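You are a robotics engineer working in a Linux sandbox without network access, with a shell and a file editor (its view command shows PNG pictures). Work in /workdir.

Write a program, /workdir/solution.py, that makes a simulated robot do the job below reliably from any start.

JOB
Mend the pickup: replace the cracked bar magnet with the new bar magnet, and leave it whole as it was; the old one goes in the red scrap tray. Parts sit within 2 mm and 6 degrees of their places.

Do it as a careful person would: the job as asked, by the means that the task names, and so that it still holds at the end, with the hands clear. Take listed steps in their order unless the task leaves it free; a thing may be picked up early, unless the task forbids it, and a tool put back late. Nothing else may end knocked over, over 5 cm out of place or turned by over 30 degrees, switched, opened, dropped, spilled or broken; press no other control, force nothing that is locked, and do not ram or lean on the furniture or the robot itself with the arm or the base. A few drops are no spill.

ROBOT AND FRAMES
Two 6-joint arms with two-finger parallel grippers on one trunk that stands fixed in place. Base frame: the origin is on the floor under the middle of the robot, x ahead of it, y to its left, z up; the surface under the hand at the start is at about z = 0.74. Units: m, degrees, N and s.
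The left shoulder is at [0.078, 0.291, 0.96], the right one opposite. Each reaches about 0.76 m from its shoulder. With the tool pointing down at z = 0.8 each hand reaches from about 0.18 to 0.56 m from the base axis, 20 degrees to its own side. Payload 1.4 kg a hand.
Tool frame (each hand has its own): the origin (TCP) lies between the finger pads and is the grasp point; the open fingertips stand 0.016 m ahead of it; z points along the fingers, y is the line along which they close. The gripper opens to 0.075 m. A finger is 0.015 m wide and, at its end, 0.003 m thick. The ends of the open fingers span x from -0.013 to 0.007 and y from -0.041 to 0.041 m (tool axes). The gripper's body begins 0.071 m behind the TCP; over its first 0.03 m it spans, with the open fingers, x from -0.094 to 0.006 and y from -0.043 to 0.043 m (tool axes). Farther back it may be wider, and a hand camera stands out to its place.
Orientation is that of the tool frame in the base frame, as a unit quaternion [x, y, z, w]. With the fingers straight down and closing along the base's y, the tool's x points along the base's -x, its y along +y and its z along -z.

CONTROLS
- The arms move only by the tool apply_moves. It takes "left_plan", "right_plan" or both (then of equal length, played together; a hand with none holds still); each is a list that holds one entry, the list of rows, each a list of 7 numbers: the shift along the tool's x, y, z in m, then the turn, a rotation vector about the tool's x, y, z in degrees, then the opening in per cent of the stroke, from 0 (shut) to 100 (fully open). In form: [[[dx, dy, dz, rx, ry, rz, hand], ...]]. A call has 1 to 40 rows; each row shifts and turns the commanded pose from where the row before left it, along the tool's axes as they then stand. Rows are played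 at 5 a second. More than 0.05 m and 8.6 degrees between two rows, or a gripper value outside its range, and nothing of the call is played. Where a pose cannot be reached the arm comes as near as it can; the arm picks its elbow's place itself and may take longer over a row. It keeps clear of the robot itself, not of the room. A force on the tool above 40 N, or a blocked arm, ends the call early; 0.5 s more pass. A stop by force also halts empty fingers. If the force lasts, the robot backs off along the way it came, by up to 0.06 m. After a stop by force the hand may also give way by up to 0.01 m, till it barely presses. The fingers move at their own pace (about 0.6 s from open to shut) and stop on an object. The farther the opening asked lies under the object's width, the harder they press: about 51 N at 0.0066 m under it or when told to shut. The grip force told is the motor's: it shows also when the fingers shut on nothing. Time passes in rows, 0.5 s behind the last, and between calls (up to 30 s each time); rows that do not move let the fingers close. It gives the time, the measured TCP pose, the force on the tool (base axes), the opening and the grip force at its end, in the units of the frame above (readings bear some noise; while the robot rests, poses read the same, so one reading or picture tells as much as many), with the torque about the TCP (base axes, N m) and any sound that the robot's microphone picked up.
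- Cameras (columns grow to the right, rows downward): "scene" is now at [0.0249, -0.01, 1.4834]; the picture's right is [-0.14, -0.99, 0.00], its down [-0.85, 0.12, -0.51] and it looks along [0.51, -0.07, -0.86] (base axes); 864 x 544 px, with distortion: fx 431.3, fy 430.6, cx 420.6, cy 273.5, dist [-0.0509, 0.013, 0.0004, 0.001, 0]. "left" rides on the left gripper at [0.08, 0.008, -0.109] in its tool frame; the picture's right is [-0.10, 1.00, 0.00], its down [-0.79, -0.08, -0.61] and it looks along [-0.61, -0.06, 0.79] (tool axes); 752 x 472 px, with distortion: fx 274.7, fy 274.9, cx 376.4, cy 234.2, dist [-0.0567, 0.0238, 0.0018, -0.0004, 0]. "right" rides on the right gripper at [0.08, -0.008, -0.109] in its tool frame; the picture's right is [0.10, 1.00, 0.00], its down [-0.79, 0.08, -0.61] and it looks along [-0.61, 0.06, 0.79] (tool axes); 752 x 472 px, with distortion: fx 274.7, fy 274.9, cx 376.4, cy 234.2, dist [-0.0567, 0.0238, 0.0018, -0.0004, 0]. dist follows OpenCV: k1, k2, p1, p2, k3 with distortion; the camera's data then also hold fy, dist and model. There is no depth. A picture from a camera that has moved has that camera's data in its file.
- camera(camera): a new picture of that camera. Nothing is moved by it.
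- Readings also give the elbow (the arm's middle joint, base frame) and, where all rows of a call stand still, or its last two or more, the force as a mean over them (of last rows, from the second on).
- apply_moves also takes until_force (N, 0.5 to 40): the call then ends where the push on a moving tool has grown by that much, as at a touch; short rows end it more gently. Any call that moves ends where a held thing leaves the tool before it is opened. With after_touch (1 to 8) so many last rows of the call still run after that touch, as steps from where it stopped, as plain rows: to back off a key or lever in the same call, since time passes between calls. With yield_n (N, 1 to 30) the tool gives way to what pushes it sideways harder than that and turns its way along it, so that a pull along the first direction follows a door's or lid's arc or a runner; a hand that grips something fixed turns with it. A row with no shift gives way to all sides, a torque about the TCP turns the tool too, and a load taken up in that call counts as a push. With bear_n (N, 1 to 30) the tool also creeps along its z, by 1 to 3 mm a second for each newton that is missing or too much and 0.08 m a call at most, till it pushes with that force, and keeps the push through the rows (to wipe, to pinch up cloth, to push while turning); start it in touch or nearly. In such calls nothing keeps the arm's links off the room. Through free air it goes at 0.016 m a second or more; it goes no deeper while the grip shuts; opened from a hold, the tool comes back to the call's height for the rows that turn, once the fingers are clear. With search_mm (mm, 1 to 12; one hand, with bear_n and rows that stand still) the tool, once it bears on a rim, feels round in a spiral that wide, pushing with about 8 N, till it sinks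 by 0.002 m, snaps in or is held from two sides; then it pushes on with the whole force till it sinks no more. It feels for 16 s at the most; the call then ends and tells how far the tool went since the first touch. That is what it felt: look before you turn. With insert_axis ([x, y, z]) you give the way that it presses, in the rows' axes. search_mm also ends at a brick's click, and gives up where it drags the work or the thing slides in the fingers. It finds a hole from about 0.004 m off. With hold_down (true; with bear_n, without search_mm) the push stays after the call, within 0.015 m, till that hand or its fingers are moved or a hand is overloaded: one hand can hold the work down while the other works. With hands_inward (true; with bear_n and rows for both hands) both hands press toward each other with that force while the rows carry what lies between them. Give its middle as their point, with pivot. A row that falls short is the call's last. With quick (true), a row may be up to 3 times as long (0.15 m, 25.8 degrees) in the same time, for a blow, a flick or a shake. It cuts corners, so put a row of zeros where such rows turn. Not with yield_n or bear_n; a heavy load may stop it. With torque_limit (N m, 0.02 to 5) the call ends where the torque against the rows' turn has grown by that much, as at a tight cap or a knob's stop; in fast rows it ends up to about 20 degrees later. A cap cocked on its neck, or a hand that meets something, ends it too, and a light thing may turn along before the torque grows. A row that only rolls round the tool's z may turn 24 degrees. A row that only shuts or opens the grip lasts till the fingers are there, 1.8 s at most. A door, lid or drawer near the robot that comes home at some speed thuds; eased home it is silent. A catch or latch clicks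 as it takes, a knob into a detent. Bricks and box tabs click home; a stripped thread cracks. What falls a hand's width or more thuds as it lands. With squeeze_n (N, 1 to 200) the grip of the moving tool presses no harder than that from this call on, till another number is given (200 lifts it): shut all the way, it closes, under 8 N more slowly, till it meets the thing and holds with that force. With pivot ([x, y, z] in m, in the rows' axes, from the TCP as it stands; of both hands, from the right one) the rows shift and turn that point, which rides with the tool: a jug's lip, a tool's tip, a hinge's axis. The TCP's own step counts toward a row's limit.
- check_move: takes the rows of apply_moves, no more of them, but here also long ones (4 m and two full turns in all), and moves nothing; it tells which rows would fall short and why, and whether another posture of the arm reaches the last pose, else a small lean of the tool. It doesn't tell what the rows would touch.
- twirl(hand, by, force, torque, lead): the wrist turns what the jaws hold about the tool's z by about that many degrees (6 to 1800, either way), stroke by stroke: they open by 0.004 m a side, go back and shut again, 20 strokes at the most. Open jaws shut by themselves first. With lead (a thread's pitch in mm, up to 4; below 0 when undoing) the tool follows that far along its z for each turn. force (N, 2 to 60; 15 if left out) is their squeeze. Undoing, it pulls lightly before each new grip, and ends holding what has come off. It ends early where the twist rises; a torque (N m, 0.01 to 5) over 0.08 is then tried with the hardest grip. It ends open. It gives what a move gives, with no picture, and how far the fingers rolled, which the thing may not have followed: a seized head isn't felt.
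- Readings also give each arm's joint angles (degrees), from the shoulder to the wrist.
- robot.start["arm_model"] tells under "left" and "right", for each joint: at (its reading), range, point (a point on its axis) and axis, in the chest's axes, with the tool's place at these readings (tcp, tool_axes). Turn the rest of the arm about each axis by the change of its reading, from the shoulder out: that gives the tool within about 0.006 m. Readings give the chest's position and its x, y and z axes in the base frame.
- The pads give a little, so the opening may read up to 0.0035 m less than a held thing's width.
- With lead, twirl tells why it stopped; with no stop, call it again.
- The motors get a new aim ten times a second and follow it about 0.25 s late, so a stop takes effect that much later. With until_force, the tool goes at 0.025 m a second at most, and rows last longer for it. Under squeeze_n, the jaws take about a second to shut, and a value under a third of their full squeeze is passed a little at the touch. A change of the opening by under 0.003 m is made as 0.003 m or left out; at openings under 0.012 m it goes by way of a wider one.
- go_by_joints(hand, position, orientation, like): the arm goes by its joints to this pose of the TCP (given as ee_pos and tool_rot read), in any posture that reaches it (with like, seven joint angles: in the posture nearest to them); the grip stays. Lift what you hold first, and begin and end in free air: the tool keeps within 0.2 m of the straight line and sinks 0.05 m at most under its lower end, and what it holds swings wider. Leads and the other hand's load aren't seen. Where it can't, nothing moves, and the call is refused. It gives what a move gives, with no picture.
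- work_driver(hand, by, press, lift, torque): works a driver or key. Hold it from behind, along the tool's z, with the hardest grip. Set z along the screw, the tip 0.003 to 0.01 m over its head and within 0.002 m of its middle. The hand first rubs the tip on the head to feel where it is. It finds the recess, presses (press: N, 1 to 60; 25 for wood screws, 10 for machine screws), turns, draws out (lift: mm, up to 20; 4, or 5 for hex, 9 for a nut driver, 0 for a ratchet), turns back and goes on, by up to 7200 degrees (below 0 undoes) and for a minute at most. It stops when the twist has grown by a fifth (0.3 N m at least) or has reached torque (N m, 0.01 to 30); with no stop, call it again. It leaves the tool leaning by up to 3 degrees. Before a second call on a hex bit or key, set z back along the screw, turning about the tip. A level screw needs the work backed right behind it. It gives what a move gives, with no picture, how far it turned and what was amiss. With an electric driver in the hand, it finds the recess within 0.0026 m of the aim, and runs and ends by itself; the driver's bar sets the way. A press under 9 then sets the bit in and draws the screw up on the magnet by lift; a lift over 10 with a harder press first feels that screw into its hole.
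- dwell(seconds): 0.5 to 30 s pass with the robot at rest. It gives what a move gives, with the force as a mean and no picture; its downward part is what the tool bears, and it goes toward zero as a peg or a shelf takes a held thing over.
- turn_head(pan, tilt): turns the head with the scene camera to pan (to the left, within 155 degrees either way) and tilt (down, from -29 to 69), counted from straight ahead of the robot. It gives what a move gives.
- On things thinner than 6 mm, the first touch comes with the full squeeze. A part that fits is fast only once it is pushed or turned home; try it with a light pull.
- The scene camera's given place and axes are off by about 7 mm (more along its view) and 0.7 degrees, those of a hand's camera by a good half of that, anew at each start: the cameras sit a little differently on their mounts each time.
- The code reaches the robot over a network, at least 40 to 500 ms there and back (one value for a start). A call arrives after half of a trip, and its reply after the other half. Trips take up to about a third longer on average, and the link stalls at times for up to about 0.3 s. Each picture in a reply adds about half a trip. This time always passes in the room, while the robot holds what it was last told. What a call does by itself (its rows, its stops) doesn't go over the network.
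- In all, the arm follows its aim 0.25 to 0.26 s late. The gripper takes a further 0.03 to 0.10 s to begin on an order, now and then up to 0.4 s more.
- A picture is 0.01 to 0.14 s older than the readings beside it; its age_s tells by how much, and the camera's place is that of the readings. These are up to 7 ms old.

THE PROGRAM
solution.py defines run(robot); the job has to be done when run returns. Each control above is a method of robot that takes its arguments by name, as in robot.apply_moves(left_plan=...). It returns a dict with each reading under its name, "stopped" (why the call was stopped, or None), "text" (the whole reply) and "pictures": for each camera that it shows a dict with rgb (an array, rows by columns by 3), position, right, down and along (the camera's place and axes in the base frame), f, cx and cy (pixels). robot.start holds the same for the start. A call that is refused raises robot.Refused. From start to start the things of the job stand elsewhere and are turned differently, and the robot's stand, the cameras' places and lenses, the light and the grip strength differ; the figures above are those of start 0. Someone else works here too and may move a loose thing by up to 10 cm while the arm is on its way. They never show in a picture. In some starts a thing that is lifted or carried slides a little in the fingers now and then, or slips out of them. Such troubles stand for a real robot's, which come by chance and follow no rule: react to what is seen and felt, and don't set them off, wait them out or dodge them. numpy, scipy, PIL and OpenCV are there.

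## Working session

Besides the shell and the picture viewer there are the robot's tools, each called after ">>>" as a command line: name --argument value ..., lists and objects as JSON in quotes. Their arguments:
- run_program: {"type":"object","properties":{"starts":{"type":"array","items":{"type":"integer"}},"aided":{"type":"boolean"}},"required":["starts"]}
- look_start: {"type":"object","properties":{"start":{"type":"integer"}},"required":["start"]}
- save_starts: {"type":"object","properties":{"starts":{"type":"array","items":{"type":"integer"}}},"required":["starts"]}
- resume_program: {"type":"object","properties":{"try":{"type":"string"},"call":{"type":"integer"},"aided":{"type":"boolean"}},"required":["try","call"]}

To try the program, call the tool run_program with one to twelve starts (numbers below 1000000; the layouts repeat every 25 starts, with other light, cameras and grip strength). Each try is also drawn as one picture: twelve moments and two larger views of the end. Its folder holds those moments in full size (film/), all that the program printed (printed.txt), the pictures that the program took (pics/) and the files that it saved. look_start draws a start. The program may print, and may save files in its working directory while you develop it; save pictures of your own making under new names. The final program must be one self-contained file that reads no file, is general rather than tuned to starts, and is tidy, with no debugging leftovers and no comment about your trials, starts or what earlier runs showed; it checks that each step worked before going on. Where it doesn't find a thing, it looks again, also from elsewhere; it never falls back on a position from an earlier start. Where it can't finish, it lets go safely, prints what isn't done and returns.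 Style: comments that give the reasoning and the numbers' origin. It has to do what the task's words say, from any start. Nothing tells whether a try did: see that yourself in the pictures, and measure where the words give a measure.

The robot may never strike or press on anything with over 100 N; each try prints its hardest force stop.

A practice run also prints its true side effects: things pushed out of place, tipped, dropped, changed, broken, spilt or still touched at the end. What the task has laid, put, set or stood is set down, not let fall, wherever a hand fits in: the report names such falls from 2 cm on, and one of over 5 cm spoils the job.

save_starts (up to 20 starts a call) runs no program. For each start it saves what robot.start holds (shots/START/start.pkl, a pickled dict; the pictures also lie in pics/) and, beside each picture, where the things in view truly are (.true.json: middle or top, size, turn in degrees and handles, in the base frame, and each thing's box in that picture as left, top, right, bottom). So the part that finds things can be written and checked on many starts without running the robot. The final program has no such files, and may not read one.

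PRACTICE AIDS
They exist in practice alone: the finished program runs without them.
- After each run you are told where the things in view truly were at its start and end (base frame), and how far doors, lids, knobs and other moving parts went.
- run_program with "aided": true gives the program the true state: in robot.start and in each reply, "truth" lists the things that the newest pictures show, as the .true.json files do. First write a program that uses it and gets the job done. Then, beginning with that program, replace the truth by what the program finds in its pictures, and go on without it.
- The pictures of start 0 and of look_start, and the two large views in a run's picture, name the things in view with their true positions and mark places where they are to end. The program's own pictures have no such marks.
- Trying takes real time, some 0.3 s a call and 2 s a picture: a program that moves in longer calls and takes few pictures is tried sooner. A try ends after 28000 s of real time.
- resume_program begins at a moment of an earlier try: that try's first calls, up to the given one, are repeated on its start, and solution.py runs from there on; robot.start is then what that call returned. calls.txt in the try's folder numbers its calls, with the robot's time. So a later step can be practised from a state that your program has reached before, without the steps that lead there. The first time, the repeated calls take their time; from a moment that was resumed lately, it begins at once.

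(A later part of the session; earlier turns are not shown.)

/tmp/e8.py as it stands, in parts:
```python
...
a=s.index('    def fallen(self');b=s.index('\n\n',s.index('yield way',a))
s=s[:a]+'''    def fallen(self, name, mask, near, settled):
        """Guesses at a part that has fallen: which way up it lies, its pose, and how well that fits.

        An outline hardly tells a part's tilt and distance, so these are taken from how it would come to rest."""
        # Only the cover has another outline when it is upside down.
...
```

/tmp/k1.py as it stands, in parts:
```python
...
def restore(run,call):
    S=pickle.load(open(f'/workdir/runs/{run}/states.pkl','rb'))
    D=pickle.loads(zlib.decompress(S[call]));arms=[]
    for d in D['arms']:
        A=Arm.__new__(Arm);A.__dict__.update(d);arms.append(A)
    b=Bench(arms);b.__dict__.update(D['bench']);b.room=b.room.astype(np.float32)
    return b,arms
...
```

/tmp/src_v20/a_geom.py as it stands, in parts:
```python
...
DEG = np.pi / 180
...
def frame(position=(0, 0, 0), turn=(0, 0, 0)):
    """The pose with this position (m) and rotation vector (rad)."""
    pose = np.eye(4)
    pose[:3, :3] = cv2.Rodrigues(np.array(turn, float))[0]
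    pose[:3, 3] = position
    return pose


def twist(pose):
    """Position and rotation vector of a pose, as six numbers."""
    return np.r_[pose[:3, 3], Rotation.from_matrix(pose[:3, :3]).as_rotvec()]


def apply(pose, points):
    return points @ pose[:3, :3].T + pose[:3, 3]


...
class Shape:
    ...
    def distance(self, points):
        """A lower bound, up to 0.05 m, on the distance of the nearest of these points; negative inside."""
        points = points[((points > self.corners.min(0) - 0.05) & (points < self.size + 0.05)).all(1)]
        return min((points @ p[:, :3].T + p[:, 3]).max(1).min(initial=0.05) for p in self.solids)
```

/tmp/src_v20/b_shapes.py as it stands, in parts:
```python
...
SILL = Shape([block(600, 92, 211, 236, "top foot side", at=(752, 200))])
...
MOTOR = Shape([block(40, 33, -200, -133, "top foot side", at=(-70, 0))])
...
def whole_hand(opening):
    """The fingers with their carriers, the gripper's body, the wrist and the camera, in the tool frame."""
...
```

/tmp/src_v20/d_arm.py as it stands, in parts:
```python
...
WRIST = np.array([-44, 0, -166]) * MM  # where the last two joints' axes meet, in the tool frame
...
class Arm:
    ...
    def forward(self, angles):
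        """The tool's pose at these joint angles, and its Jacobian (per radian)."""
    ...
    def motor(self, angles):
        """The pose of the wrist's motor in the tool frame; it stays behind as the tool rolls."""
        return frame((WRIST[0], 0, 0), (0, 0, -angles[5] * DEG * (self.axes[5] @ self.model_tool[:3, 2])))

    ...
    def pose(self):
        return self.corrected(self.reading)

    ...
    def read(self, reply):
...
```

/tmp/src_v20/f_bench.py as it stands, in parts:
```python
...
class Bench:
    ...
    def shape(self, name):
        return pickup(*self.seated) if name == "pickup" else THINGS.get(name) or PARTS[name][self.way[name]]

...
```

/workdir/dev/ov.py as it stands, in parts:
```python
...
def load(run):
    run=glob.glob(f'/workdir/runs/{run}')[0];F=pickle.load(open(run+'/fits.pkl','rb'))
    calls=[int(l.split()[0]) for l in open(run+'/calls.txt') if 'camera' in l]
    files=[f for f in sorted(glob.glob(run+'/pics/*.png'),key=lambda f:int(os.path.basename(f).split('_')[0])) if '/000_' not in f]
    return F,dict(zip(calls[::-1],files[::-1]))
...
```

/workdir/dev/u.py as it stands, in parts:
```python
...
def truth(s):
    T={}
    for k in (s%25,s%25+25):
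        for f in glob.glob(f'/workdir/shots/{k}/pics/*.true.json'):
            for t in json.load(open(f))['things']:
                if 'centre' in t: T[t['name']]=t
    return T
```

```bash
cd /workdir && for s in 17 9 22; do echo == $s; grep -a 'TRANSFER\|TROUBLE\|DRAG\|PICK\|PUSH\|STOP\|SURVEY' runs/093_start$s/log.txt | cut -c1-200; done; sed -n 1,60p runs/093_start22/log.txt | cut -c1-220
```

```text
== 17
  4    11 SURVEY body 0 0 0; pickup 485 187 -90; leaflet 588 291 -90; tray 495 -104 -90; rest 415 16 -90; new magnet 559 23 -94; cracked magnet 485 187 -90; bobbin 485 187 -90; cover 485 187 -90; sill
  4    11 PUSHBACK 27.4156502457213
  4    11 DRAG new magnet right lean 45 by  36.5 -20.0   0.0   0.0   0.0   0.0
 23    84 SURVEY body 0 0 0; pickup 485 187 -90; leaflet 588 291 -90; tray 495 -104 -90; rest 415 16 -90; new magnet 565 18 -95; cracked magnet 485 187 -90; bobbin 485 187 -90; cover 485 187 -90; sill
 23    84 PUSHBACK 25.75233593009921
 23    84 DRAG new magnet right lean 45 by  30.4 -20.0   0.0   0.0   0.0   0.0
 42   153 SURVEY body 0 0 0; pickup 485 187 -90; leaflet 588 291 -90; tray 495 -104 -90; rest 415 16 -90; new magnet 563 3 -95; cracked magnet 485 187 -90; bobbin 485 187 -90; cover 485 187 -90; sill 
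 42   153 PUSHBACK 25.358277994854173
 42   153 DRAG new magnet right lean 45 by  32.4  -0.0   0.0   0.0   0.0   0.0
 61   222 SURVEY body 0 0 0; pickup 485 187 -90; leaflet 588 291 -90; tray 495 -104 -90; rest 415 16 -90; new magnet 559 4 -96; cracked magnet 485 187 -90; bobbin 485 187 -90; cover 485 187 -90; sill 
 61   222 TRANSFER cover -> table
 61   222 PICK cover left lean 10 ends False off 0 way 0 at 485.2 186.7 768.0   0.0   0.0 -90.0
 94   292 TRANSFER bobbin -> table
 94   292 PICK bobbin left lean 10 ends False off 0 way 0 at 485.2 186.7 776.0   0.0   0.0 -90.0
126   351 TRANSFER cracked magnet -> tray
126   351 PICK cracked magnet left lean 10 ends False off 0 way 0 at 485.2 186.7 769.5   0.0   0.0 -90.0
155   421 TRANSFER cracked magnet -> tray
155   421 PICK cracked magnet right lean 30 ends False off 0 way 0 at 377.9  89.8 740.0   0.0   0.0  -0.2
191   510 TRANSFER new magnet -> pickup
191   510 DRAG new magnet right lean 45 by -32.3  13.4   0.0   0.0   0.0   0.0
211   567 TRANSFER new magnet -> pickup
211   567 PICK new magnet right lean 40 ends True off 0 way 0 at 552.5   3.8 740.0  -0.0  -0.0 -97.8
244   650 TRANSFER new magnet -> pickup
244   650 PICK new magnet left lean 10 ends False off 0 way 0 at 387.4 127.3 740.0   0.0   0.0 -89.3
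283   729 TRANSFER bobbin -> pickup
283   729 PICK bobbin left lean 10 ends False off 0 way 0 at 387.9 241.1 740.0   0.0   0.0 -89.7
319   792 TRANSFER cover -> pickup
319   792 PICK cover left lean 10 ends False off 0 way 0 at 391.8 362.3 740.0   0.0   0.0 -89.7
371   897 SURVEY body 0 0 0; pickup 485 187 -90; leaflet 588 291 -90; tray 495 -104 -90; rest 415 16 -90; new magnet 485 187 -90; bobbin 485 187 -90; cover 485 187 -90; sill 484 186 -90
== 9
  4    11 SURVEY body 0 0 0; pickup 499 123 -90; leaflet 614 291 -92; tray 511 -169 -90; rest 429 -48 -90; new magnet 545 22 -148; cracked magnet 499 123 -90; bobbin 499 123 -90; cover 499 123 -90; si
  4    11 PUSHBACK 21.489668856220703
  4    11 DRAG new magnet right lean 35 by  64.6  -0.0   0.0   0.0   0.0   0.0
 26    98 SURVEY body 0 0 0; pickup 499 123 -90; leaflet 614 291 -92; tray 511 -169 -89; rest 429 -48 -90; new magnet 602 28 -148; cracked magnet 499 123 -90; bobbin 499 123 -90; cover 499 123 -90; si
 26    98 TRANSFER cover -> table
 26    98 PICK cover left lean 10 ends False off 0 way 0 at 499.2 123.4 768.0   0.0   0.0 -89.6
 58   172 TRANSFER bobbin -> table
 58   172 PICK bobbin left lean 10 ends False off 0 way 0 at 499.2 123.4 776.0   0.0   0.0 -89.6
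 76   205     STOP stopped in row 10 (left hand): the held thing left the tool; the commanded pose is now the measured one [0.4416, 0.1515, 0.8175] [0.2211, -0.3532, 1.0002]
 76   205 TROUBLE the left arm stopped: stopped in row 10 (left hand): the held thing left the tool; the commanded pose is now the measured one
 82   218 SURVEY body 0 0 0; pickup 499 123 -90; leaflet 614 291 -92; tray 511 -169 -90; rest 429 -48 -90; new magnet 602 28 -148; cracked magnet 499 123 -90; bobbin 394 122 -88; cover 392 292 -89; si
 85   234 TRANSFER cracked magnet -> tray
 85   234 PICK cracked magnet left lean 10 ends False off 0 way 0 at 499.2 123.4 769.5   0.0   0.0 -89.6
114   308 TRANSFER cracked magnet -> tray
114   308 PICK cracked magnet right lean 25 ends False off 0 way 0 at 377.9  30.0 740.0   0.0   0.0  -0.5
149   386 TRANSFER new magnet -> pickup
149   386 PICK new magnet right lean 40 ends False off 0 way 0 at 601.5  28.3 740.0  -0.0  -0.0 -147.9
183   462 TRANSFER new magnet -> pickup
183   462 PICK new magnet left lean 10 ends False off 0 way 0 at 384.1  34.1 740.0  -0.0  -0.0 -179.7
224   542 TRANSFER bobbin -> upright
224   542 PICK bobbin left lean 10 ends False off 0 way 2 at 393.5 121.9 740.0   0.0   0.0 -88.9
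227   552 TROUBLE the left hand does not see the bobbin where it was
232   565 SURVEY body 0 0 0; pickup 499 123 -90; leaflet 614 291 -92; tray 512 -172 -90; rest 429 -47 -90; new magnet 499 123 -90; bobbin 420 194 -89; cover 392 292 -89; sill 521 125 -90
235   578 TRANSFER bobbin -> upright
235   578 PICK bobbin right lean 45 ends False off 22 way 2 at 419.3 194.0 740.0   0.0   0.0 -89.7
272   681 TRANSFER bobbin -> pickup
272   681 PICK bobbin right lean 10 ends False off 0 way 0 at 381.2 -200.0 740.0   0.0   0.0 -90.0
304   756 TRANSFER bobbin -> pickup
304   756 PICK bobbin left lean 15 ends False off 0 way 0 at 379.6  58.5 740.0  -0.0  -0.0 -90.5
346   837 TRANSFER cover -> pickup
346   837 PICK cover left lean 10 ends False off 0 way 0 at 391.6 292.0 740.0   0.0   0.0 -89.3
401   947 SURVEY body 0 0 0; pickup 499 123 -90; leaflet 614 291 -92; tray 511 -172 -90; rest 429 -48 -90; new magnet 499 123 -90; bobbin 499 123 -90; cover 499 123 -90; sill 521 125 -90
== 22
  4    11 SURVEY body 0 0 0; pickup 540 67 -90; leaflet 624 213 -91; tray 481 -195 169; rest 469 -102 -90; new magnet 548 -63 -109; cracked magnet 540 67 -90; bobbin 540 67 -90; cover 540 67 -90; sill
  4    11 PUSHBACK 39.418147880825686
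  4    11 DRAG new magnet right lean 45 by 101.6  30.0   0.0   0.0   0.0   0.0
 17    66     STOP stopped in row 11 (right hand): the force on the tool passed its limit at 40 N (the readings are from after the stop); the commanded pose is now the measured one [0.2329, 0.3507, 1.
 17    66 TROUBLE the right arm stopped: stopped in row 11 (right hand): the force on the tool passed its limit at 40 N (the readings are from after the stop); the commanded pose is now the measured o
 22    80 SURVEY body 0 0 0; pickup 540 67 -90; leaflet 624 213 -91; tray 481 -195 169; rest 469 -102 -90; new magnet 575 -55 -107; cracked magnet 540 67 -90; bobbin 540 67 -90; cover 540 67 -90; sill
 25    99 TRANSFER cover -> table
 25    99 PICK cover left lean 30 ends False off 0 way 0 at 540.0  66.9 768.0  -0.0  -0.0 -90.2
 63   188 TRANSFER bobbin -> table
 63   188 PICK bobbin left lean 35 ends False off 0 way 0 at 540.0  66.9 776.0  -0.0  -0.0 -90.2
 97   255 TRANSFER cracked magnet -> tray
 97   255 PICK cracked magnet left lean 30 ends False off 0 way 0 at 540.0  66.9 769.5  -0.0  -0.0 -90.2
130   328 TRANSFER cracked magnet -> tray
130   328 PICK cracked magnet right lean 10 ends False off 0 way 0 at 440.2  -1.8 740.0   0.0   0.0  -0.7
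163   403 TRANSFER new magnet -> pickup
163   403 PICK new magnet right lean 30 ends True off 0 way 0 at 573.0 -55.4 740.0  -0.0  -0.0 -106.4
196   475 TRANSFER new magnet -> pickup
196   475 PICK new magnet left lean 30 ends False off 0 way 0 at 444.1   3.8 740.0   0.0   0.0   0.6
250   586 TRANSFER bobbin -> pickup
250   586 PICK bobbin left lean 35 ends False off 0 way 0 at 529.1 209.3 740.0   0.0   0.0  43.5
297   680 TRANSFER cover -> pickup
297   680 PICK cover left lean 35 ends False off 0 way 0 at 427.2 259.5 740.0  -0.0  -0.0 -90.1
367   818 SURVEY body 0 0 0; pickup 540 67 -90; leaflet 624 213 -91; tray 481 -195 170; rest 469 -102 -90; new magnet 540 67 -90; bobbin 540 67 -90; cover 540 67 -90; sill 533 71 -90
  0     0       see fingers 0.89  -8.1   2.0   2.8  -0.2  -0.2   0.0
  0     0       see fingers 0.88  -9.2  -0.0   4.5   0.2  -0.2   0.0
  4    11 ODD 
  4    11 SURVEY body 0 0 0; pickup 540 67 -90; leaflet 624 213 -91; tray 481 -195 169; rest 469 -102 -90; new magnet 548 -63 -109; cracked magnet 540 67 -90; bobbin 540 67 -90; cover 540 67 -90; sill 533 71 -90
  4    11       see P3      0.86 -28.4  -3.3 -15.7  -1.8   1.6   0.4
  4    11       see P3      0.93 -28.6   4.5   3.8   3.0  -0.5   4.3
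  4    11 PUSHBACK 39.418147880825686
  4    11 DRAG new magnet right lean 45 by 101.6  30.0   0.0   0.0   0.0   0.0
  5    40   grip 0.0 -> 0.0
  5    40   travel right err  -6.6 -13.4   6.6   0.5   3.0  -4.3
  7    48       see magnet  0.89  -4.4  -0.7  17.7   0.0  -0.0  -3.0
 10    54     nudge  -6.3  -1.1  -9.0 |  -0.3   0.7  -0.7  left  -1.3  -0.4  -1.3 |  -0.1  -0.1  -0.2  F   0.7  -0.1   1.0
 12    56     nudge  -5.0  -2.5  -9.0 |  -0.1  -0.1  -0.0  left  -0.0   0.4   0.6 |   0.0  -0.4  -0.1  F   0.0   0.4  -0.3
 13    56   steer 2.1 -1.9 h25 y0.7 | 1.6 -0.0 h17 y0.0 | -0.3 -0.1 h8 y-0.0  m0.87 tilt  -0.0   0.4 elbow 105
 14    59     nudge  -5.0  -2.3 -12.8 |   0.0  -0.4   0.0  left  -0.5  -0.2  -0.9 |  -0.1   0.4   0.2  F   0.4   0.5   1.9
 15    61     nudge   1.5   0.8  -5.4 |  -0.1   0.4   0.2  left  -2.8   2.4  -5.1 |  -0.6   1.3   0.5  F  -1.8  -1.3   1.0
 16    64     nudge  -2.8   2.4  -9.6 |  -0.6   1.3   0.5  left  -4.0  -2.2  -9.3 |  -0.8   2.0   0.4  F  -1.2  -2.1   2.1
 17    66     STOP stopped in row 11 (right hand): the force on the tool passed its limit at 40 N (the readings are from after the stop); the commanded pose is now the measured one [0.2329, 0.3507, 1.0014] [0.63, -0.0231
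 17    66 TROUBLE the right arm stopped: stopped in row 11 (right hand): the force on the tool passed its limit at 40 N (the readings are from after the stop); the commanded pose is now the measured one
 18    68   grip 4.0 -> 4.1
 19    71     move  -57.9 -24.1  58.0 |  -0.0   0.0  -0.0  left   0.6   1.9  -2.7 |   0.6   0.2   0.1  F   2.0   0.2  -0.8
 19    71   travel right err  -6.6 -13.4 -12.1   0.5   3.0  -4.3
 22    80 ODD 
 22    80 SURVEY body 0 0 0; pickup 540 67 -90; leaflet 624 213 -91; tray 481 -195 169; rest 469 -102 -90; new magnet 575 -55 -107; cracked magnet 540 67 -90; bobbin 540 67 -90; cover 540 67 -90; sill 533 71 -90
 22    80 INSPECT new magnet 574.8 -54.7 740.0  -0.0  -0.0 -106.8
 22    80   travel right err  -6.6 -13.4 -12.1   0.5   3.0  -4.3
 24    99   grip 75.0 -> 75.0
 25    99       see board   0.55  -4.1   0.6 -10.9  -0.2  -2.4  -2.1
 25    99       see board   0.55  -4.1   1.0 -11.3  -0.1  -2.5  -2.2
 25    99   in seat new magnet -0.12
 25    99 MADE OUT new magnet merit 0.85 way 0 573.0 -55.4 740.0  -0.0  -0.0 -106.4 TRUE 582.0 -42.0 z 3.0 yaw -107.0 tilt 0.0
 25    99 TRANSFER cover -> table
 25    99 PICK cover left lean 30 ends False off 0 way 0 at 540.0  66.9 768.0  -0.0  -0.0 -90.2
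 26   109   grip 50.0 -> 50.0
 26   109   travel right err  -3.6 -21.3  -5.6   2.8   3.0  -2.2
 27   116   travel left err  -5.6 -18.8   6.4  -1.6  -1.8  -0.4
 29   123       see P3      0.82   7.2  -3.2   2.0  -1.4  -0.9  -0.1
 29   123   travel left err  -5.5 -13.6   3.8  -0.7  -3.2  -0.4
 32   131       see P3      0.78  -0.0   3.4   0.9  -0.1   0.1   0.2
 37   142     nudge   3.2   0.3  -4.0 |   0.1   0.3   0.1  left  -2.8  -1.3   4.2 |   0.6   1.5  -0.7  F  -3.3   0.0  -0.4
 40   147     nudge  -4.7   2.7  -2.6 |   0.4   1.6  -0.3  left  -1.4  -0.7  -2.9 |  -0.2   0.7   0.1  F   0.3   0.3   0.8
 41   147   steer -4.5 -1.7 h16 y-0.1 | 4.2 -0.4 h9 y0.3 | 0.2 1.7 h9 y0.0  m0.70 tilt   0.2  -0.5 elbow 36
 43   152     nudge  -6.5   1.2 -13.8 |  -0.2   0.5  -0.0  left   3.6   1.4   2.3 |  -0.8  -0.9   0.5  F   0.9  -0.2   0.9
 44   154     nudge   5.6   0.4  -2.2 |  -0.8  -0.9   0.5  left   5.1  -2.0   4.9 |  -0.9  -0.9  -0.1  F  -1.2   0.4   0.5
 45   154       see P3      0.72   0.2  -0.8   0.3   0.0   0.1   0.1
 46   158   grip 0.0 -> 35.9
 47   159     RELAX pick sunk -5.0 F 0.7 -> 3.7 rise   0.1 elbow 43
 48   159       see P3      0.68  -0.4  -0.7  -0.4  -0.2  -0.3  -0.1
 49   162     heard: pop
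 50   164     move    0.0   0.0  32.0 |  -0.0   0.0  -0.0  left   1.4  -0.7   2.3 |  -0.2  -0.0  -0.1  F   0.7   0.0  -0.5
 51   164 LAY 430.0 260.0 740.0  -0.0  -0.0 -90.2
 51   164   travel left err  -8.0 -16.1   3.2  -0.6  -3.3  -0.8
 56   178     nudge  -2.0   0.9  -4.8 |   0.5  -2.0   0.1  left   1.0  -0.0  -0.8 |   0.6  -2.0  -0.1  F  -0.3  -0.4   1.2
 57   180     nudge   3.3  -0.2  -5.3 |   0.6  -2.0  -0.1  left   2.0   2.1  -2.0 |   0.6  -1.0   0.3  F   0.6   1.1   4.1
 58   182     nudge   2.0   2.1  -6.5 |   0.6  -1.0   0.3  left   2.0   0.5  -5.8 |   1.0  -0.3  -0.0  F   0.8  -0.2   6.0
 60   185     RELAX let_go sunk 5.8 F 6.0 -> 1.4 rise   0.1   0.4 elbow 100
 61   186   grip 50.0 -> 49.8
 62   188     move    0.3  -0.0  42.0 |  -0.0   0.0   0.0  left  -0.7   0.1  -0.5 |   0.2   0.7  -0.0  F  -0.6  -0.7  -0.6
 63   188       see cover   0.89  -0.4  -0.9   0.5  -0.8  -0.4  -0.0
 63   188 TRANSFER bobbin -> table
```

```bash
cd /workdir && ls runs/093_start22/ runs/093_start22/film; sed -n 14,22p runs/093_start22/calls.txt | cut -c1-400; grep -a -A16 'DRAG' runs/093_start17/log.txt | cut -c1-190 | grep -a 'DRAG\|nudge\|move\|steer'; cat src/b_shapes.py
```

```text
runs/093_start22/:
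calls.txt
film
film.png
fits.pkl
log.txt
pics
printed.txt
solution.py
states.pkl
truth.pkl

runs/093_start22/film:
00_0s.png
01_48s.png
02_80s.png
03_123s.png
04_158s.png
05_202s.png
06_272s.png
07_350s.png
08_434s.png
09_539s.png
10_709s.png
11_819s.png
14 59.2 s apply_moves
15 61.3 s apply_moves
16 63.5 s apply_moves
17 66.4 s apply_moves
18 67.6 s apply_moves
19 70.8 s apply_moves
20 78.8 s apply_moves
21 80.1 s turn_head
22 80.3 s camera
  4    11 DRAG new magnet right lean 45 by  36.5 -20.0   0.0   0.0   0.0   0.0
 10    54     nudge  -2.6  -1.3  -9.0 |   0.1  -0.1   0.1  left  -0.5  -3.6  -0.9 |  -0.2   0.3  -0.3  F   0.4  -0.1   1.4
 12    57     nudge  -4.8  -3.1  -8.5 |  -0.2   0.3  -0.1  left   0.2   0.8   1.0 |   0.1  -0.3   0.0  F   0.3  -0.4   1.1
 13    57   steer -1.2 -0.3 h22 y-0.1 | 1.9 -0.0 h14 y0.1 | 0.1 -0.6 h5 y0.0  m0.81 tilt  -0.1   0.3 elbow 56
 14    60     nudge  -4.3  -2.1 -10.3 |   0.1  -0.3  -0.0  left  -1.0  -0.6  -1.3 |  -0.2  -0.2   0.0  F   0.0   0.6   1.1
 15    62     nudge   0.8   0.6  -5.8 |  -0.2  -0.2   0.0  left  -4.4  -3.0  -5.0 |  -2.2   2.2   0.2  F   1.2   1.3   2.4
 16    64     nudge  -4.4  -3.0  -9.5 |  -2.2   2.2   0.2  left  -7.0  -3.7  -8.3 |  -2.8   4.2  -0.1  F   1.2   1.2   1.9
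 17    67     move   36.5 -20.0   0.0 |  -0.0  -0.0  -0.0  left   6.2   3.2   5.4 |   0.5  -1.5   0.4  F  -3.3  -1.5   1.4
 18    70     move  -29.3   3.5  27.1 |  -0.0   0.0   0.0  left   4.0   1.4   7.9 |   0.2  -1.5   0.2  F   1.5   2.8  -1.3
 20    74     move  -51.9   5.8  50.9 |   0.0  -0.0   0.0  left   1.4   1.2  -0.0 |   0.1  -0.4  -0.2  F   2.4   1.4  -0.8
 23    84 DRAG new magnet right lean 45 by  30.4 -20.0   0.0   0.0   0.0   0.0
 29   123     nudge  -1.2  -2.2  -9.0 |  -0.1  -0.2   0.1  left  -1.2  -1.1   0.7 |  -0.5   0.2  -0.1  F   0.2   1.0   0.8
 31   126     nudge  -4.4  -3.3  -8.1 |  -0.5   0.2  -0.2  left  -1.0   0.2  -0.0 |  -0.4  -0.1   0.2  F  -0.7   0.8   0.6
 32   126   steer -1.9 1.2 h24 y-0.1 | 1.8 0.4 h14 y0.2 | 0.7 -0.8 h7 y-0.2  m0.82 tilt   0.4   0.1 elbow 56
 33   129     nudge  -5.5  -2.5 -11.6 |  -0.4  -0.1   0.2  left  -0.7  -3.1  -1.5 |  -0.9  -0.0  -0.2  F   1.0   1.2   0.6
 34   131     nudge   1.2  -1.9  -6.0 |  -0.9  -0.0  -0.2  left  -4.4  -1.7  -5.0 |  -2.5   2.1   0.4  F   2.8   3.3   1.6
 35   133     nudge  -4.4  -1.7  -9.5 |  -2.5   2.1   0.4  left  -6.0  -4.8  -8.2 |  -3.1   4.2  -0.3  F   2.1   1.0   1.6
 36   136     move   30.4 -20.0   0.0 |   0.0   0.0  -0.0  left   8.6   0.4   5.2 |   0.6  -1.6  -0.1  F  -2.9  -1.8   1.9
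 37   139     move  -29.3   2.9  27.1 |  -0.0  -0.0  -0.0  left   6.5   3.0   8.4 |   0.6  -1.8  -0.0  F   1.6   1.1  -1.7
 39   143     move  -51.8   4.1  51.0 |   0.0  -0.0   0.0  left  -1.0  -0.3  -0.7 |   0.0  -0.0   0.0  F   1.9   1.8  -1.0
 42   153 DRAG new magnet right lean 45 by  32.4  -0.0   0.0   0.0   0.0   0.0
 48   192     nudge  -1.3  -2.6  -9.0 |   0.3  -0.1   0.1  left  -2.8  -0.9  -3.7 |  -0.0   0.5   0.0  F   0.8   0.9   0.9
 50   194     nudge  -4.7  -2.3  -9.0 |  -0.0   0.5   0.2  left   1.2  -1.7   1.7 |   0.2   0.1  -0.2  F  -0.3   0.3   1.3
 51   194   steer -1.6 1.5 h23 y-0.1 | 1.2 -0.5 h18 y-0.2 | 0.7 -1.2 h8 y0.0  m0.84 tilt  -0.2  -0.1 elbow 61
 52   197     nudge  -6.1  -2.3 -12.8 |   0.2   0.1  -0.0  left  -1.6  -1.6  -1.1 |  -0.6   0.5  -0.0  F   1.0   1.0   1.0
 53   200     nudge   0.3  -0.5  -5.6 |  -0.6   0.5  -0.0  left  -5.9  -0.5  -4.6 |  -2.5   2.8   0.4  F   0.4   1.4   3.0
 54   202     nudge  -5.9  -0.5  -9.1 |  -2.5   2.8   0.4  left  -7.9  -3.6  -8.0 |  -3.4   5.1  -0.0  F   1.5   1.9   1.9
 55   205     move   32.4  -0.0   0.0 |  -0.0   0.0   0.0  left  10.4  -0.5   5.5 |   0.9  -1.8  -0.4  F  -4.5  -1.1   2.3
 56   208     move  -29.5   3.5  26.7 |   0.0  -0.0   0.0  left   5.7   2.7  10.9 |   0.4  -1.9  -0.2  F   2.1   2.2  -1.7
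 58   212     move  -54.5   5.8  52.8 |  -0.0   0.0   0.0  left   0.7   1.5   0.9 |   0.1  -0.5   0.1  F   1.7   1.9  -1.3
191   510 DRAG new magnet right lean 45 by -32.3  13.4   0.0   0.0   0.0   0.0
197   530     nudge   2.1  -1.1  -4.0 |   0.6  -0.0  -0.1  left  -0.8   0.3   2.3 |  -0.4   1.0   0.1  F   0.1   0.5   1.5
199   532     nudge  -4.8  -2.3  -9.0 |  -0.4   1.0   0.0  left   0.4  -2.7  -1.0 |  -0.1   0.7  -0.4  F  -0.6   0.9   0.4
201   536     nudge  -3.8  -1.0  -6.3 |  -0.1   0.7  -0.2  left  -1.0   0.8  -0.9 |  -0.2   0.5   0.0  F  -0.1   0.2   0.2
202   536   steer -3.0 2.0 h26 y0.1 | 1.3 -0.5 h21 y-0.0 | 0.9 -1.2 h12 y0.2 | 0.8 -1.4 h7 y-0.1  m0.79 tilt   0.2  -0.5 elbow 63
203   538     nudge  -5.8  -1.9 -11.6 |  -0.2   0.5   0.1  left  -2.0  -1.3  -1.1 |  -0.7   1.5  -0.0  F   2.0   0.9   1.7
204   541     nudge  -0.1  -0.2  -5.6 |  -0.7   1.5  -0.0  left  -4.2  -3.5  -4.7 |  -2.7   4.5   0.1  F   0.8   1.4   3.4
205   543     move  -32.3  13.4   0.0 |  -0.0   0.0   0.0  left   1.4   2.9   4.5 |   0.3  -0.9   0.1  F   3.1   0.2  -0.6
206   546     move  -29.5   4.8  26.6 |  -0.0  -0.0   0.0  left   4.8   3.7   7.6 |   0.7  -1.8  -0.1  F   2.3   1.5  -1.7
# All sizes were measured in hand-camera pictures. A thing's frame lies in the middle of its
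# underside, with x along its length.
BOARD = [block(70, 34.8, 0, 14.8, "top foot side"), block(47, 20.8, 16, 27.4, "top foot"),
         *(disc(3.9, 15.9, (59.2 * i, 24 * j)) for i in ENDS for j in ENDS)]
BASEPLATE = [block(40.7, 14.9, 28, 29.3, "top", 5.7),
             *(block(4.9, 11.9, 29.5, 36, "top foot side", at=(33.7 * i, 0)) for i in ENDS),  # spacers
             *(block(1.9, 1.9, 36, 43, "side", 1.9, (34.6 * i, 0)) for i in ENDS),  # pins
             *(block(4.9, 1.75, 29.5, 32.8, "top", at=(23.9 * i, 8.65 * j)) for i in ENDS for j in ENDS)]
BARE_BOARD = Shape(BOARD)
MAGNET = Shape([block(27.65, 6.15, 0.35, 5.65, "rim foot side")])  # the outline of a 56 x 12 x 6 bar with eased edges
POLES = [(9.86 * (k - 2.5), 0) for k in range(6)]  # the bobbin's pole screws, and the cover's holes for them
BOBBIN = Shape([block(40.2, 14.55, 0, 11.3, "rim foot", 13.1)])  # black, so that from afar only its outline shows
BOBBIN.close = Shape([*BOBBIN.pieces, *(disc(2.6, 12.4, at) for at in POLES)])
COVER = Shape([block(43.6, 18, 0, 22, "top foot side", 6.3), *(disc(3.1, 22, at) for at in POLES)])
# The thin cover narrows in a grip, so there only its holes and its ends tell where it is.
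HELD_COVER = Shape([block(43.6, 18, 0, 22, "", 6.3), *COVER.pieces[1:],
                    *(block(0, 11, 0, 22, "top foot hollow", at=(43.6 * i, 0)) for i in ENDS)])
# Upside down it shows its rim, and its holes between its walls.
OPEN_COVER = Shape([block(43.6, 18, 0, 22, "top foot side hollow", 6.3), *walls(42.4, 16.8, 22),
                    *(disc(3.1, 1, at) for at in POLES)])
TRAY_OUTLINE = Shape([(ring(63.8, 42.8, 0, 5.5), ring(65, 45, 22, 7.9), "rim foot side hollow")])
TRAY = Shape([*TRAY_OUTLINE.pieces, block(62, 42.3, 23.5, 23.5, "top", 6), *walls(62.8, 42, 22)])
REST = Shape([block(25, 16, 0, 8, "top")])
# The leaflet is an A3 sheet that leans back on a prop; its frame lies 20 mm behind its front foot.
LEAFLET = Shape([(ring(211, 96.5, 0, at=(0, 76.5)), ring(211, 1, 261, at=(0, 133)), "top foot side")])
# The window sill overhangs the table at the height of a wrist; it is given in the frame of the fixed pickup.
SILL = Shape([block(600, 92, 211, 236, "top foot side", at=(752, 200))])
# The robot keeps a hand's camera 0.17 m ahead of its middle, up to 0.85 m high; it reads that place to 15 mm.
BODY = Shape([block(185, 600, 0, 865, "")])
# The wrist's motor stands out from the last joint's axis, on the side away from the shoulder.
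MOTOR = Shape([block(40, 33, -200, -133, "top foot side", at=(-70, 0))])

CRACKED, NEW = "cracked magnet", "new magnet"
THINGS = {"leaflet": LEAFLET, "tray": TRAY, "rest": REST, "sill": SILL, "body": BODY}
# The shapes of each part as it lies upright, on its side and upside down.
UPRIGHT, ON_SIDE, UPSIDE_DOWN = range(3)
PARTS = {"cover": (COVER, COVER.on_side(), OPEN_COVER), "bobbin": (BOBBIN, BOBBIN.on_side(), Shape(BOBBIN.pieces)),
         **dict.fromkeys((NEW, CRACKED), (MAGNET, MAGNET.on_side()))}
SEATS = {NEW: 29.5 * MM, CRACKED: 29.5 * MM, "bobbin": 36 * MM, "cover": 28 * MM}  # heights over the table
WHOLE = [NEW, "bobbin", "cover"]  # from the bottom up, as the leaflet shows them


@cache
def pickup(*names):
    """The pickup on its board with these parts in place."""
    return Shape(BOARD + BASEPLATE + [(low + (0, 0, SEATS[name]), high + (0, 0, SEATS[name]), edges)
                                      for name in names for low, high, edges in PARTS[name][UPRIGHT].pieces])


def fingers(opening):
    """Both fingers in the tool frame, from their sections (z, x from, x to, thickness)."""
    pieces = []
    for side in ENDS:
        root, bend, tip = (ring((x1 - x0) / 2, t / 2, z, at=((x0 + x1) / 2, side * (opening / MM + t + 0.6) / 2))
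                           for z, x0, x1, t in [(-40, -44, 7.1, 18.8), (-12, -26.6, 7, 7.2), (16, -6.8, 6.4, 2.5)])
        pieces += [(root, bend, "side"), (bend, tip, "side top")]
    return Shape(pieces)


@cache
def whole_hand(opening):
    """The fingers with their carriers, the gripper's body, the wrist and the camera, in the tool frame."""
    edges = "top foot side"
    return Shape([*fingers(opening).pieces, block(38, opening / MM / 2 + 38, -71, -52, edges, at=(-31, 0)),
                  block(50, 43, -101, -71, edges, at=(-44, 0)), block(45, 45, -280, -101, edges, 45, (-44, 0)),
                  block(18, 24, -128, -92, edges, at=(83, 0))])
```

View /workdir/runs/093_start22/film.png

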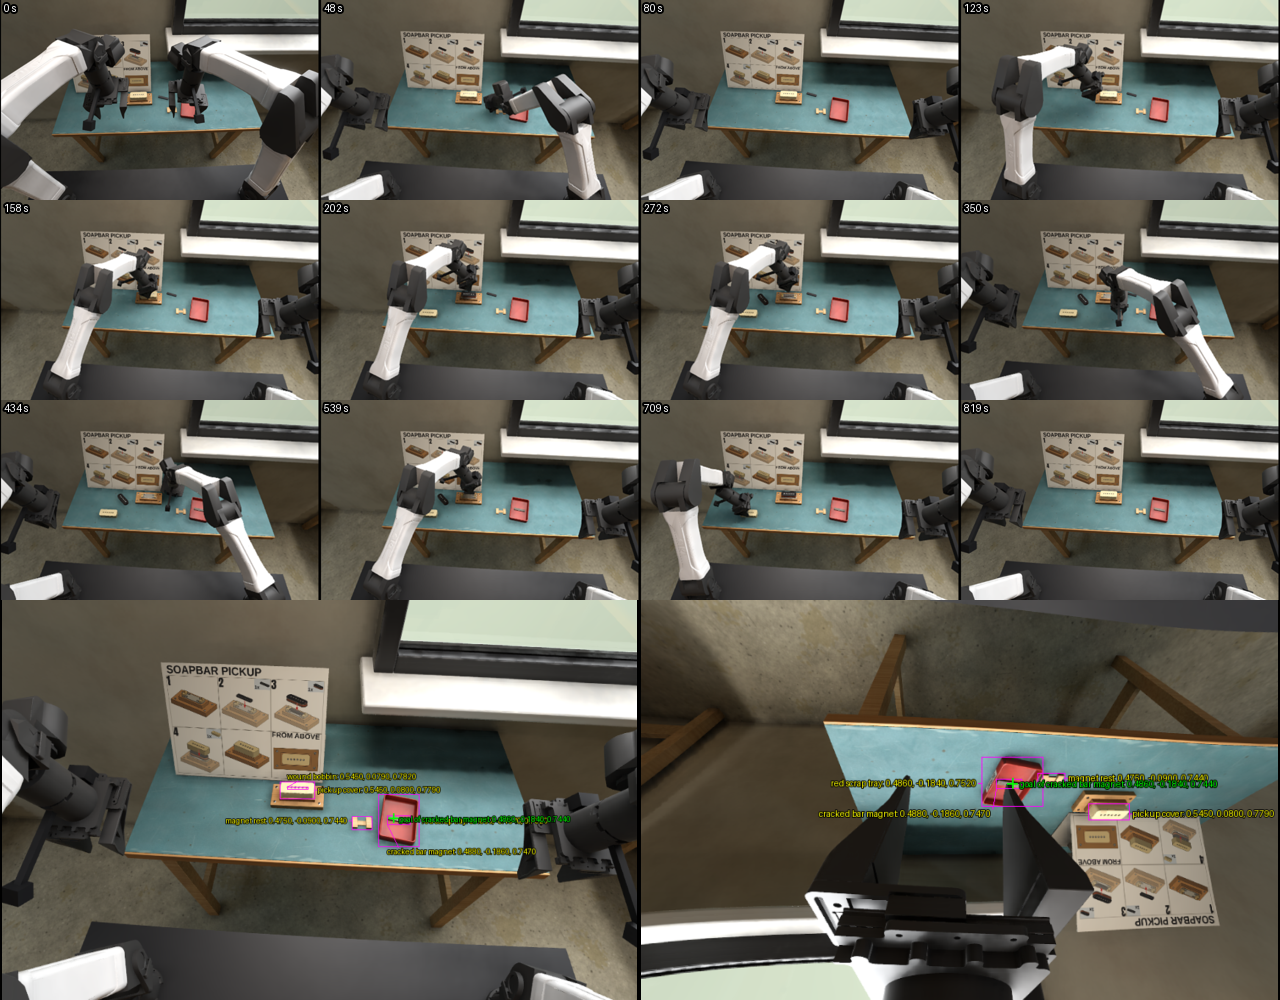

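```bash
cd /workdir && cat /tmp/k1.py; grep -a STOP runs/093_start22/log.txt; ls runs/093_start22/pics | head -20; python3 -c "
import pickle;print(sorted(pickle.load(open('runs/093_start22/states.pkl','rb'))))"
```

```text
exec(open('/workdir/dev/u.py').read())
import zlib
def restore(run,call):
    S=pickle.load(open(f'/workdir/runs/{run}/states.pkl','rb'))
    D=pickle.loads(zlib.decompress(S[call]));arms=[]
    for d in D['arms']:
        A=Arm.__new__(Arm);A.__dict__.update(d);arms.append(A)
    b=Bench(arms);b.__dict__.update(D['bench']);b.room=b.room.astype(np.float32)
    return b,arms
for run,call,name in(('073_start222',283,'cover'),('073_start198',4,'cover')):
    b,arms=restore(run,call)
    seat=b.seat(name)
    for g in grasps(arms[0],COVER):
        if g.offset or g.by_ends:continue
        e=b.effort(name,g,seat)
        if e==np.inf:continue
        a=arms[0].reach(seat@g.pose)
        st=arms[0].slanted(raised(seat@g.pose,.0186),.024)
        try:n=arms[0].nudged(st,a)[2]
        except Trouble:n=0
        try:n2=arms[0].nudged(raised(seat@g.pose,.0186),a)[2]
        except Trouble:n2=0
        print(run,g.quarters,round(g.lean/DEG),'%.1f'%e,a.round(),'start %.0f gate %.0f'%(n,n2))
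 17    66     STOP stopped in row 11 (right hand): the force on the tool passed its limit at 40 N (the readings are from after the stop); the commanded pose is now the measured one [0.2329, 0.3507, 1.0014] [0.63, -0.0231, 0.7635]
000_left.json
000_left.png
000_right.json
000_right.png
000_scene.json
000_scene.png
005_scene.json
005_scene.png
010_right.json
010_right.png
012_right.json
012_right.png
015_right.json
015_right.png
017_right.json
017_right.png
029_scene.json
029_scene.png
033_right.json
033_right.png
[17, 22, 25, 51, 63, 85, 97, 118, 130, 148, 163, 182, 196, 213, 250, 268, 297, 316, 361]
```

```bash
cd /workdir && cat > /tmp/k2.py <<'E'
exec(open('/tmp/k1.py').read().split("for run,call")[0])
b,arms=restore('093_start22',17);a=arms[1]
np.set_printoptions(precision=3,suppress=True)
print(a.angles,a.aim,a.pose,twist(a.error))
pts=apply(a.pose,whole_hand(0).points);mot=apply(a.pose@a.motor(a.angles),MOTOR.points)
for n,p in b.place.items():
    if n in b.seated:continue
    print(n,p[:3,3],'%.3f %.3f'%(b.shape(n).distance(apply(inv(p),pts)),b.shape(n).distance(apply(inv(p),mot))))
print('lowest',pts[:,2].min(),mot[:,2].min(),'wrist',apply(a.pose,WRIST))
print(apply(b.place['sill'],SILL.corners))
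_,J=a.forward(a.angles);print(np.linalg.svd(J*np.array([1,1,1,.2,.2,.2])[:,None])[1])
moved=np.eye(4)
for axis,pivot,angle in zip(a.axes,a.pivots,(a.angles-a.model_angles)*DEG):
    print(apply(moved,pivot));turn=frame(turn=axis*angle);turn[:3,3]=pivot-turn[:3,:3]@pivot;moved=moved@turn
E
python3 /tmp/k2.py
```

```text
[ 31.05   63.686  78.754 -11.392  94.418 -88.585] [ 31.337  65.189  78.255 -10.019  94.    -88.249] [[ 0.383 -0.635  0.671  0.623]
 [-0.924 -0.264  0.277 -0.036]
 [ 0.002 -0.726 -0.688  0.751]
 [ 0.     0.     0.     1.   ]] [-0.007 -0.013 -0.012  0.009  0.053 -0.076]
body [0. 0. 0.] 0.050 0.050
pickup [0.54  0.067 0.74 ] -0.003 0.050
leaflet [0.624 0.213 0.74 ] 0.013 0.050
tray [ 0.481 -0.195  0.74 ] 0.035 0.050
rest [ 0.469 -0.102  0.74 ] 0.040 0.050
new magnet [ 0.649 -0.028  0.74 ] 0.001 0.050
sill [0.533 0.071 0.744] 0.050 0.044
lowest 0.7383589591385623 0.863929307869133 wrist [ 0.495 -0.042  0.865]
[[ 0.803 -1.282  0.981]
 [ 0.813 -0.082  0.97 ]
 [ 0.629 -0.08   0.961]
 [ 0.619 -1.28   0.972]
 [ 0.802 -1.281  1.006]
 [ 0.812 -0.082  0.995]
 [ 0.628 -0.08   0.986]
 [ 0.618 -1.28   0.997]]
[0.889 0.697 0.211 0.182 0.14  0.073]
[ 0.06  -0.3    0.919]
[ 0.077 -0.29   0.96 ]
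[ 0.28  -0.168  1.077]
[ 0.449 -0.066  0.919]
[ 0.519 -0.024  0.901]
[ 0.521 -0.026  0.848]
```

```bash
cd /workdir && python3 -c "
import pickle
for s in 17,9,22:
  T=pickle.load(open(f'runs/093_start{s}/truth.pkl','rb'));last=None;print(s)
  for n,t in sorted(T.items()):
    m=t.get('new bar magnet')
    if m and (last is None or abs(m['centre'][0]-last[0])+abs(m['centre'][1]-last[1])>.0015) and n<225:print('  ',n,m['centre'],m['yaw']);last=m['centre']
"; sed -n '/191   510 DRAG/,/211   567 PICK/p' runs/093_start17/log.txt | cut -c1-180
```

```text
17
   4 [0.569, 0.017, 0.743] 85.0
   23 [0.575, 0.012, 0.743] 86.0
   42 [0.573, -0.003, 0.743] 85.0
   61 [0.569, -0.002, 0.743] 83.0
   211 [0.564, -0.001, 0.743] 82.0
9
   4 [0.54, 0.029, 0.743] 33.0
   26 [0.596, 0.036, 0.743] 32.0
   167 [0.6, 0.036, 0.743] 32.0
   169 [0.601, 0.034, 0.76] 32.0
   174 [0.371, 0.04, 0.777] 0.0
   183 [0.376, 0.048, 0.743] 1.0
   199 [0.376, 0.045, 0.743] 0.0
   201 [0.374, 0.044, 0.762] 0.0
   204 [0.495, 0.134, 0.814] -89.0
   206 [0.504, 0.129, 0.801] -90.0
   208 [0.504, 0.127, 0.795] -90.0
   210 [0.498, 0.129, 0.789] -91.0
   212 [0.497, 0.128, 0.787] -90.0
   216 [0.496, 0.129, 0.78] -90.0
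   219 [0.495, 0.13, 0.773] -90.0
22
   4 [0.555, -0.051, 0.743] -109.0
   22 [0.582, -0.042, 0.743] -107.0
   180 [0.583, -0.043, 0.743] -106.0
   182 [0.585, -0.045, 0.762] -107.0
   185 [0.448, 0.009, 0.785] -1.0
   211 [0.448, 0.011, 0.743] -1.0
   213 [0.449, 0.013, 0.761] 0.0
   217 [0.543, 0.08, 0.812] -90.0
   220 [0.551, 0.077, 0.8] -90.0
191   510 DRAG new magnet right lean 45 by -32.3  13.4   0.0   0.0   0.0   0.0
192   517   grip 0.0 -> 0.0
192   517   travel right err  -9.9   9.3   4.8  -2.9  -1.8   3.0
194   523       see magnet  0.97   5.5   2.4  -0.9   0.0  -0.0   0.3
197   530     nudge   2.1  -1.1  -4.0 |   0.6  -0.0  -0.1  left  -0.8   0.3   2.3 |  -0.4   1.0   0.1  F   0.1   0.5   1.5
199   532     nudge  -4.8  -2.3  -9.0 |  -0.4   1.0   0.0  left   0.4  -2.7  -1.0 |  -0.1   0.7  -0.4  F  -0.6   0.9   0.4
201   536     nudge  -3.8  -1.0  -6.3 |  -0.1   0.7  -0.2  left  -1.0   0.8  -0.9 |  -0.2   0.5   0.0  F  -0.1   0.2   0.2
202   536   steer -3.0 2.0 h26 y0.1 | 1.3 -0.5 h21 y-0.0 | 0.9 -1.2 h12 y0.2 | 0.8 -1.4 h7 y-0.1  m0.79 tilt   0.2  -0.5 elbow 63
203   538     nudge  -5.8  -1.9 -11.6 |  -0.2   0.5   0.1  left  -2.0  -1.3  -1.1 |  -0.7   1.5  -0.0  F   2.0   0.9   1.7
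204   541     nudge  -0.1  -0.2  -5.6 |  -0.7   1.5  -0.0  left  -4.2  -3.5  -4.7 |  -2.7   4.5   0.1  F   0.8   1.4   3.4
205   543     move  -32.3  13.4   0.0 |  -0.0   0.0   0.0  left   1.4   2.9   4.5 |   0.3  -0.9   0.1  F   3.1   0.2  -0.6
206   546     move  -29.5   4.8  26.6 |  -0.0  -0.0   0.0  left   4.8   3.7   7.6 |   0.7  -1.8  -0.1  F   2.3   1.5  -1.7
206   546 INSPECT new magnet 527.6  11.1 740.0  -0.0  -0.0 -95.9
206   546   travel right err  -9.9   9.2   5.8  -2.9  -1.8   3.0
208   557   travel left err  -9.6   6.5  -3.8   0.0   0.9  -1.2
210   567   grip 75.0 -> 74.8
211   567       see tray    0.73   5.5  -1.0   5.3   0.6  -1.5  -0.0
211   567   in seat new magnet -0.15
211   567 MADE OUT new magnet merit 0.89 way 0 552.5   3.8 740.0  -0.0  -0.0 -97.8 TRUE 564.0 -1.0 z 3.0 yaw 82.0 tilt 0.0
211   567 TRANSFER new magnet -> pickup
211   567 PICK new magnet right lean 40 ends True off 0 way 0 at 552.5   3.8 740.0  -0.0  -0.0 -97.8
```

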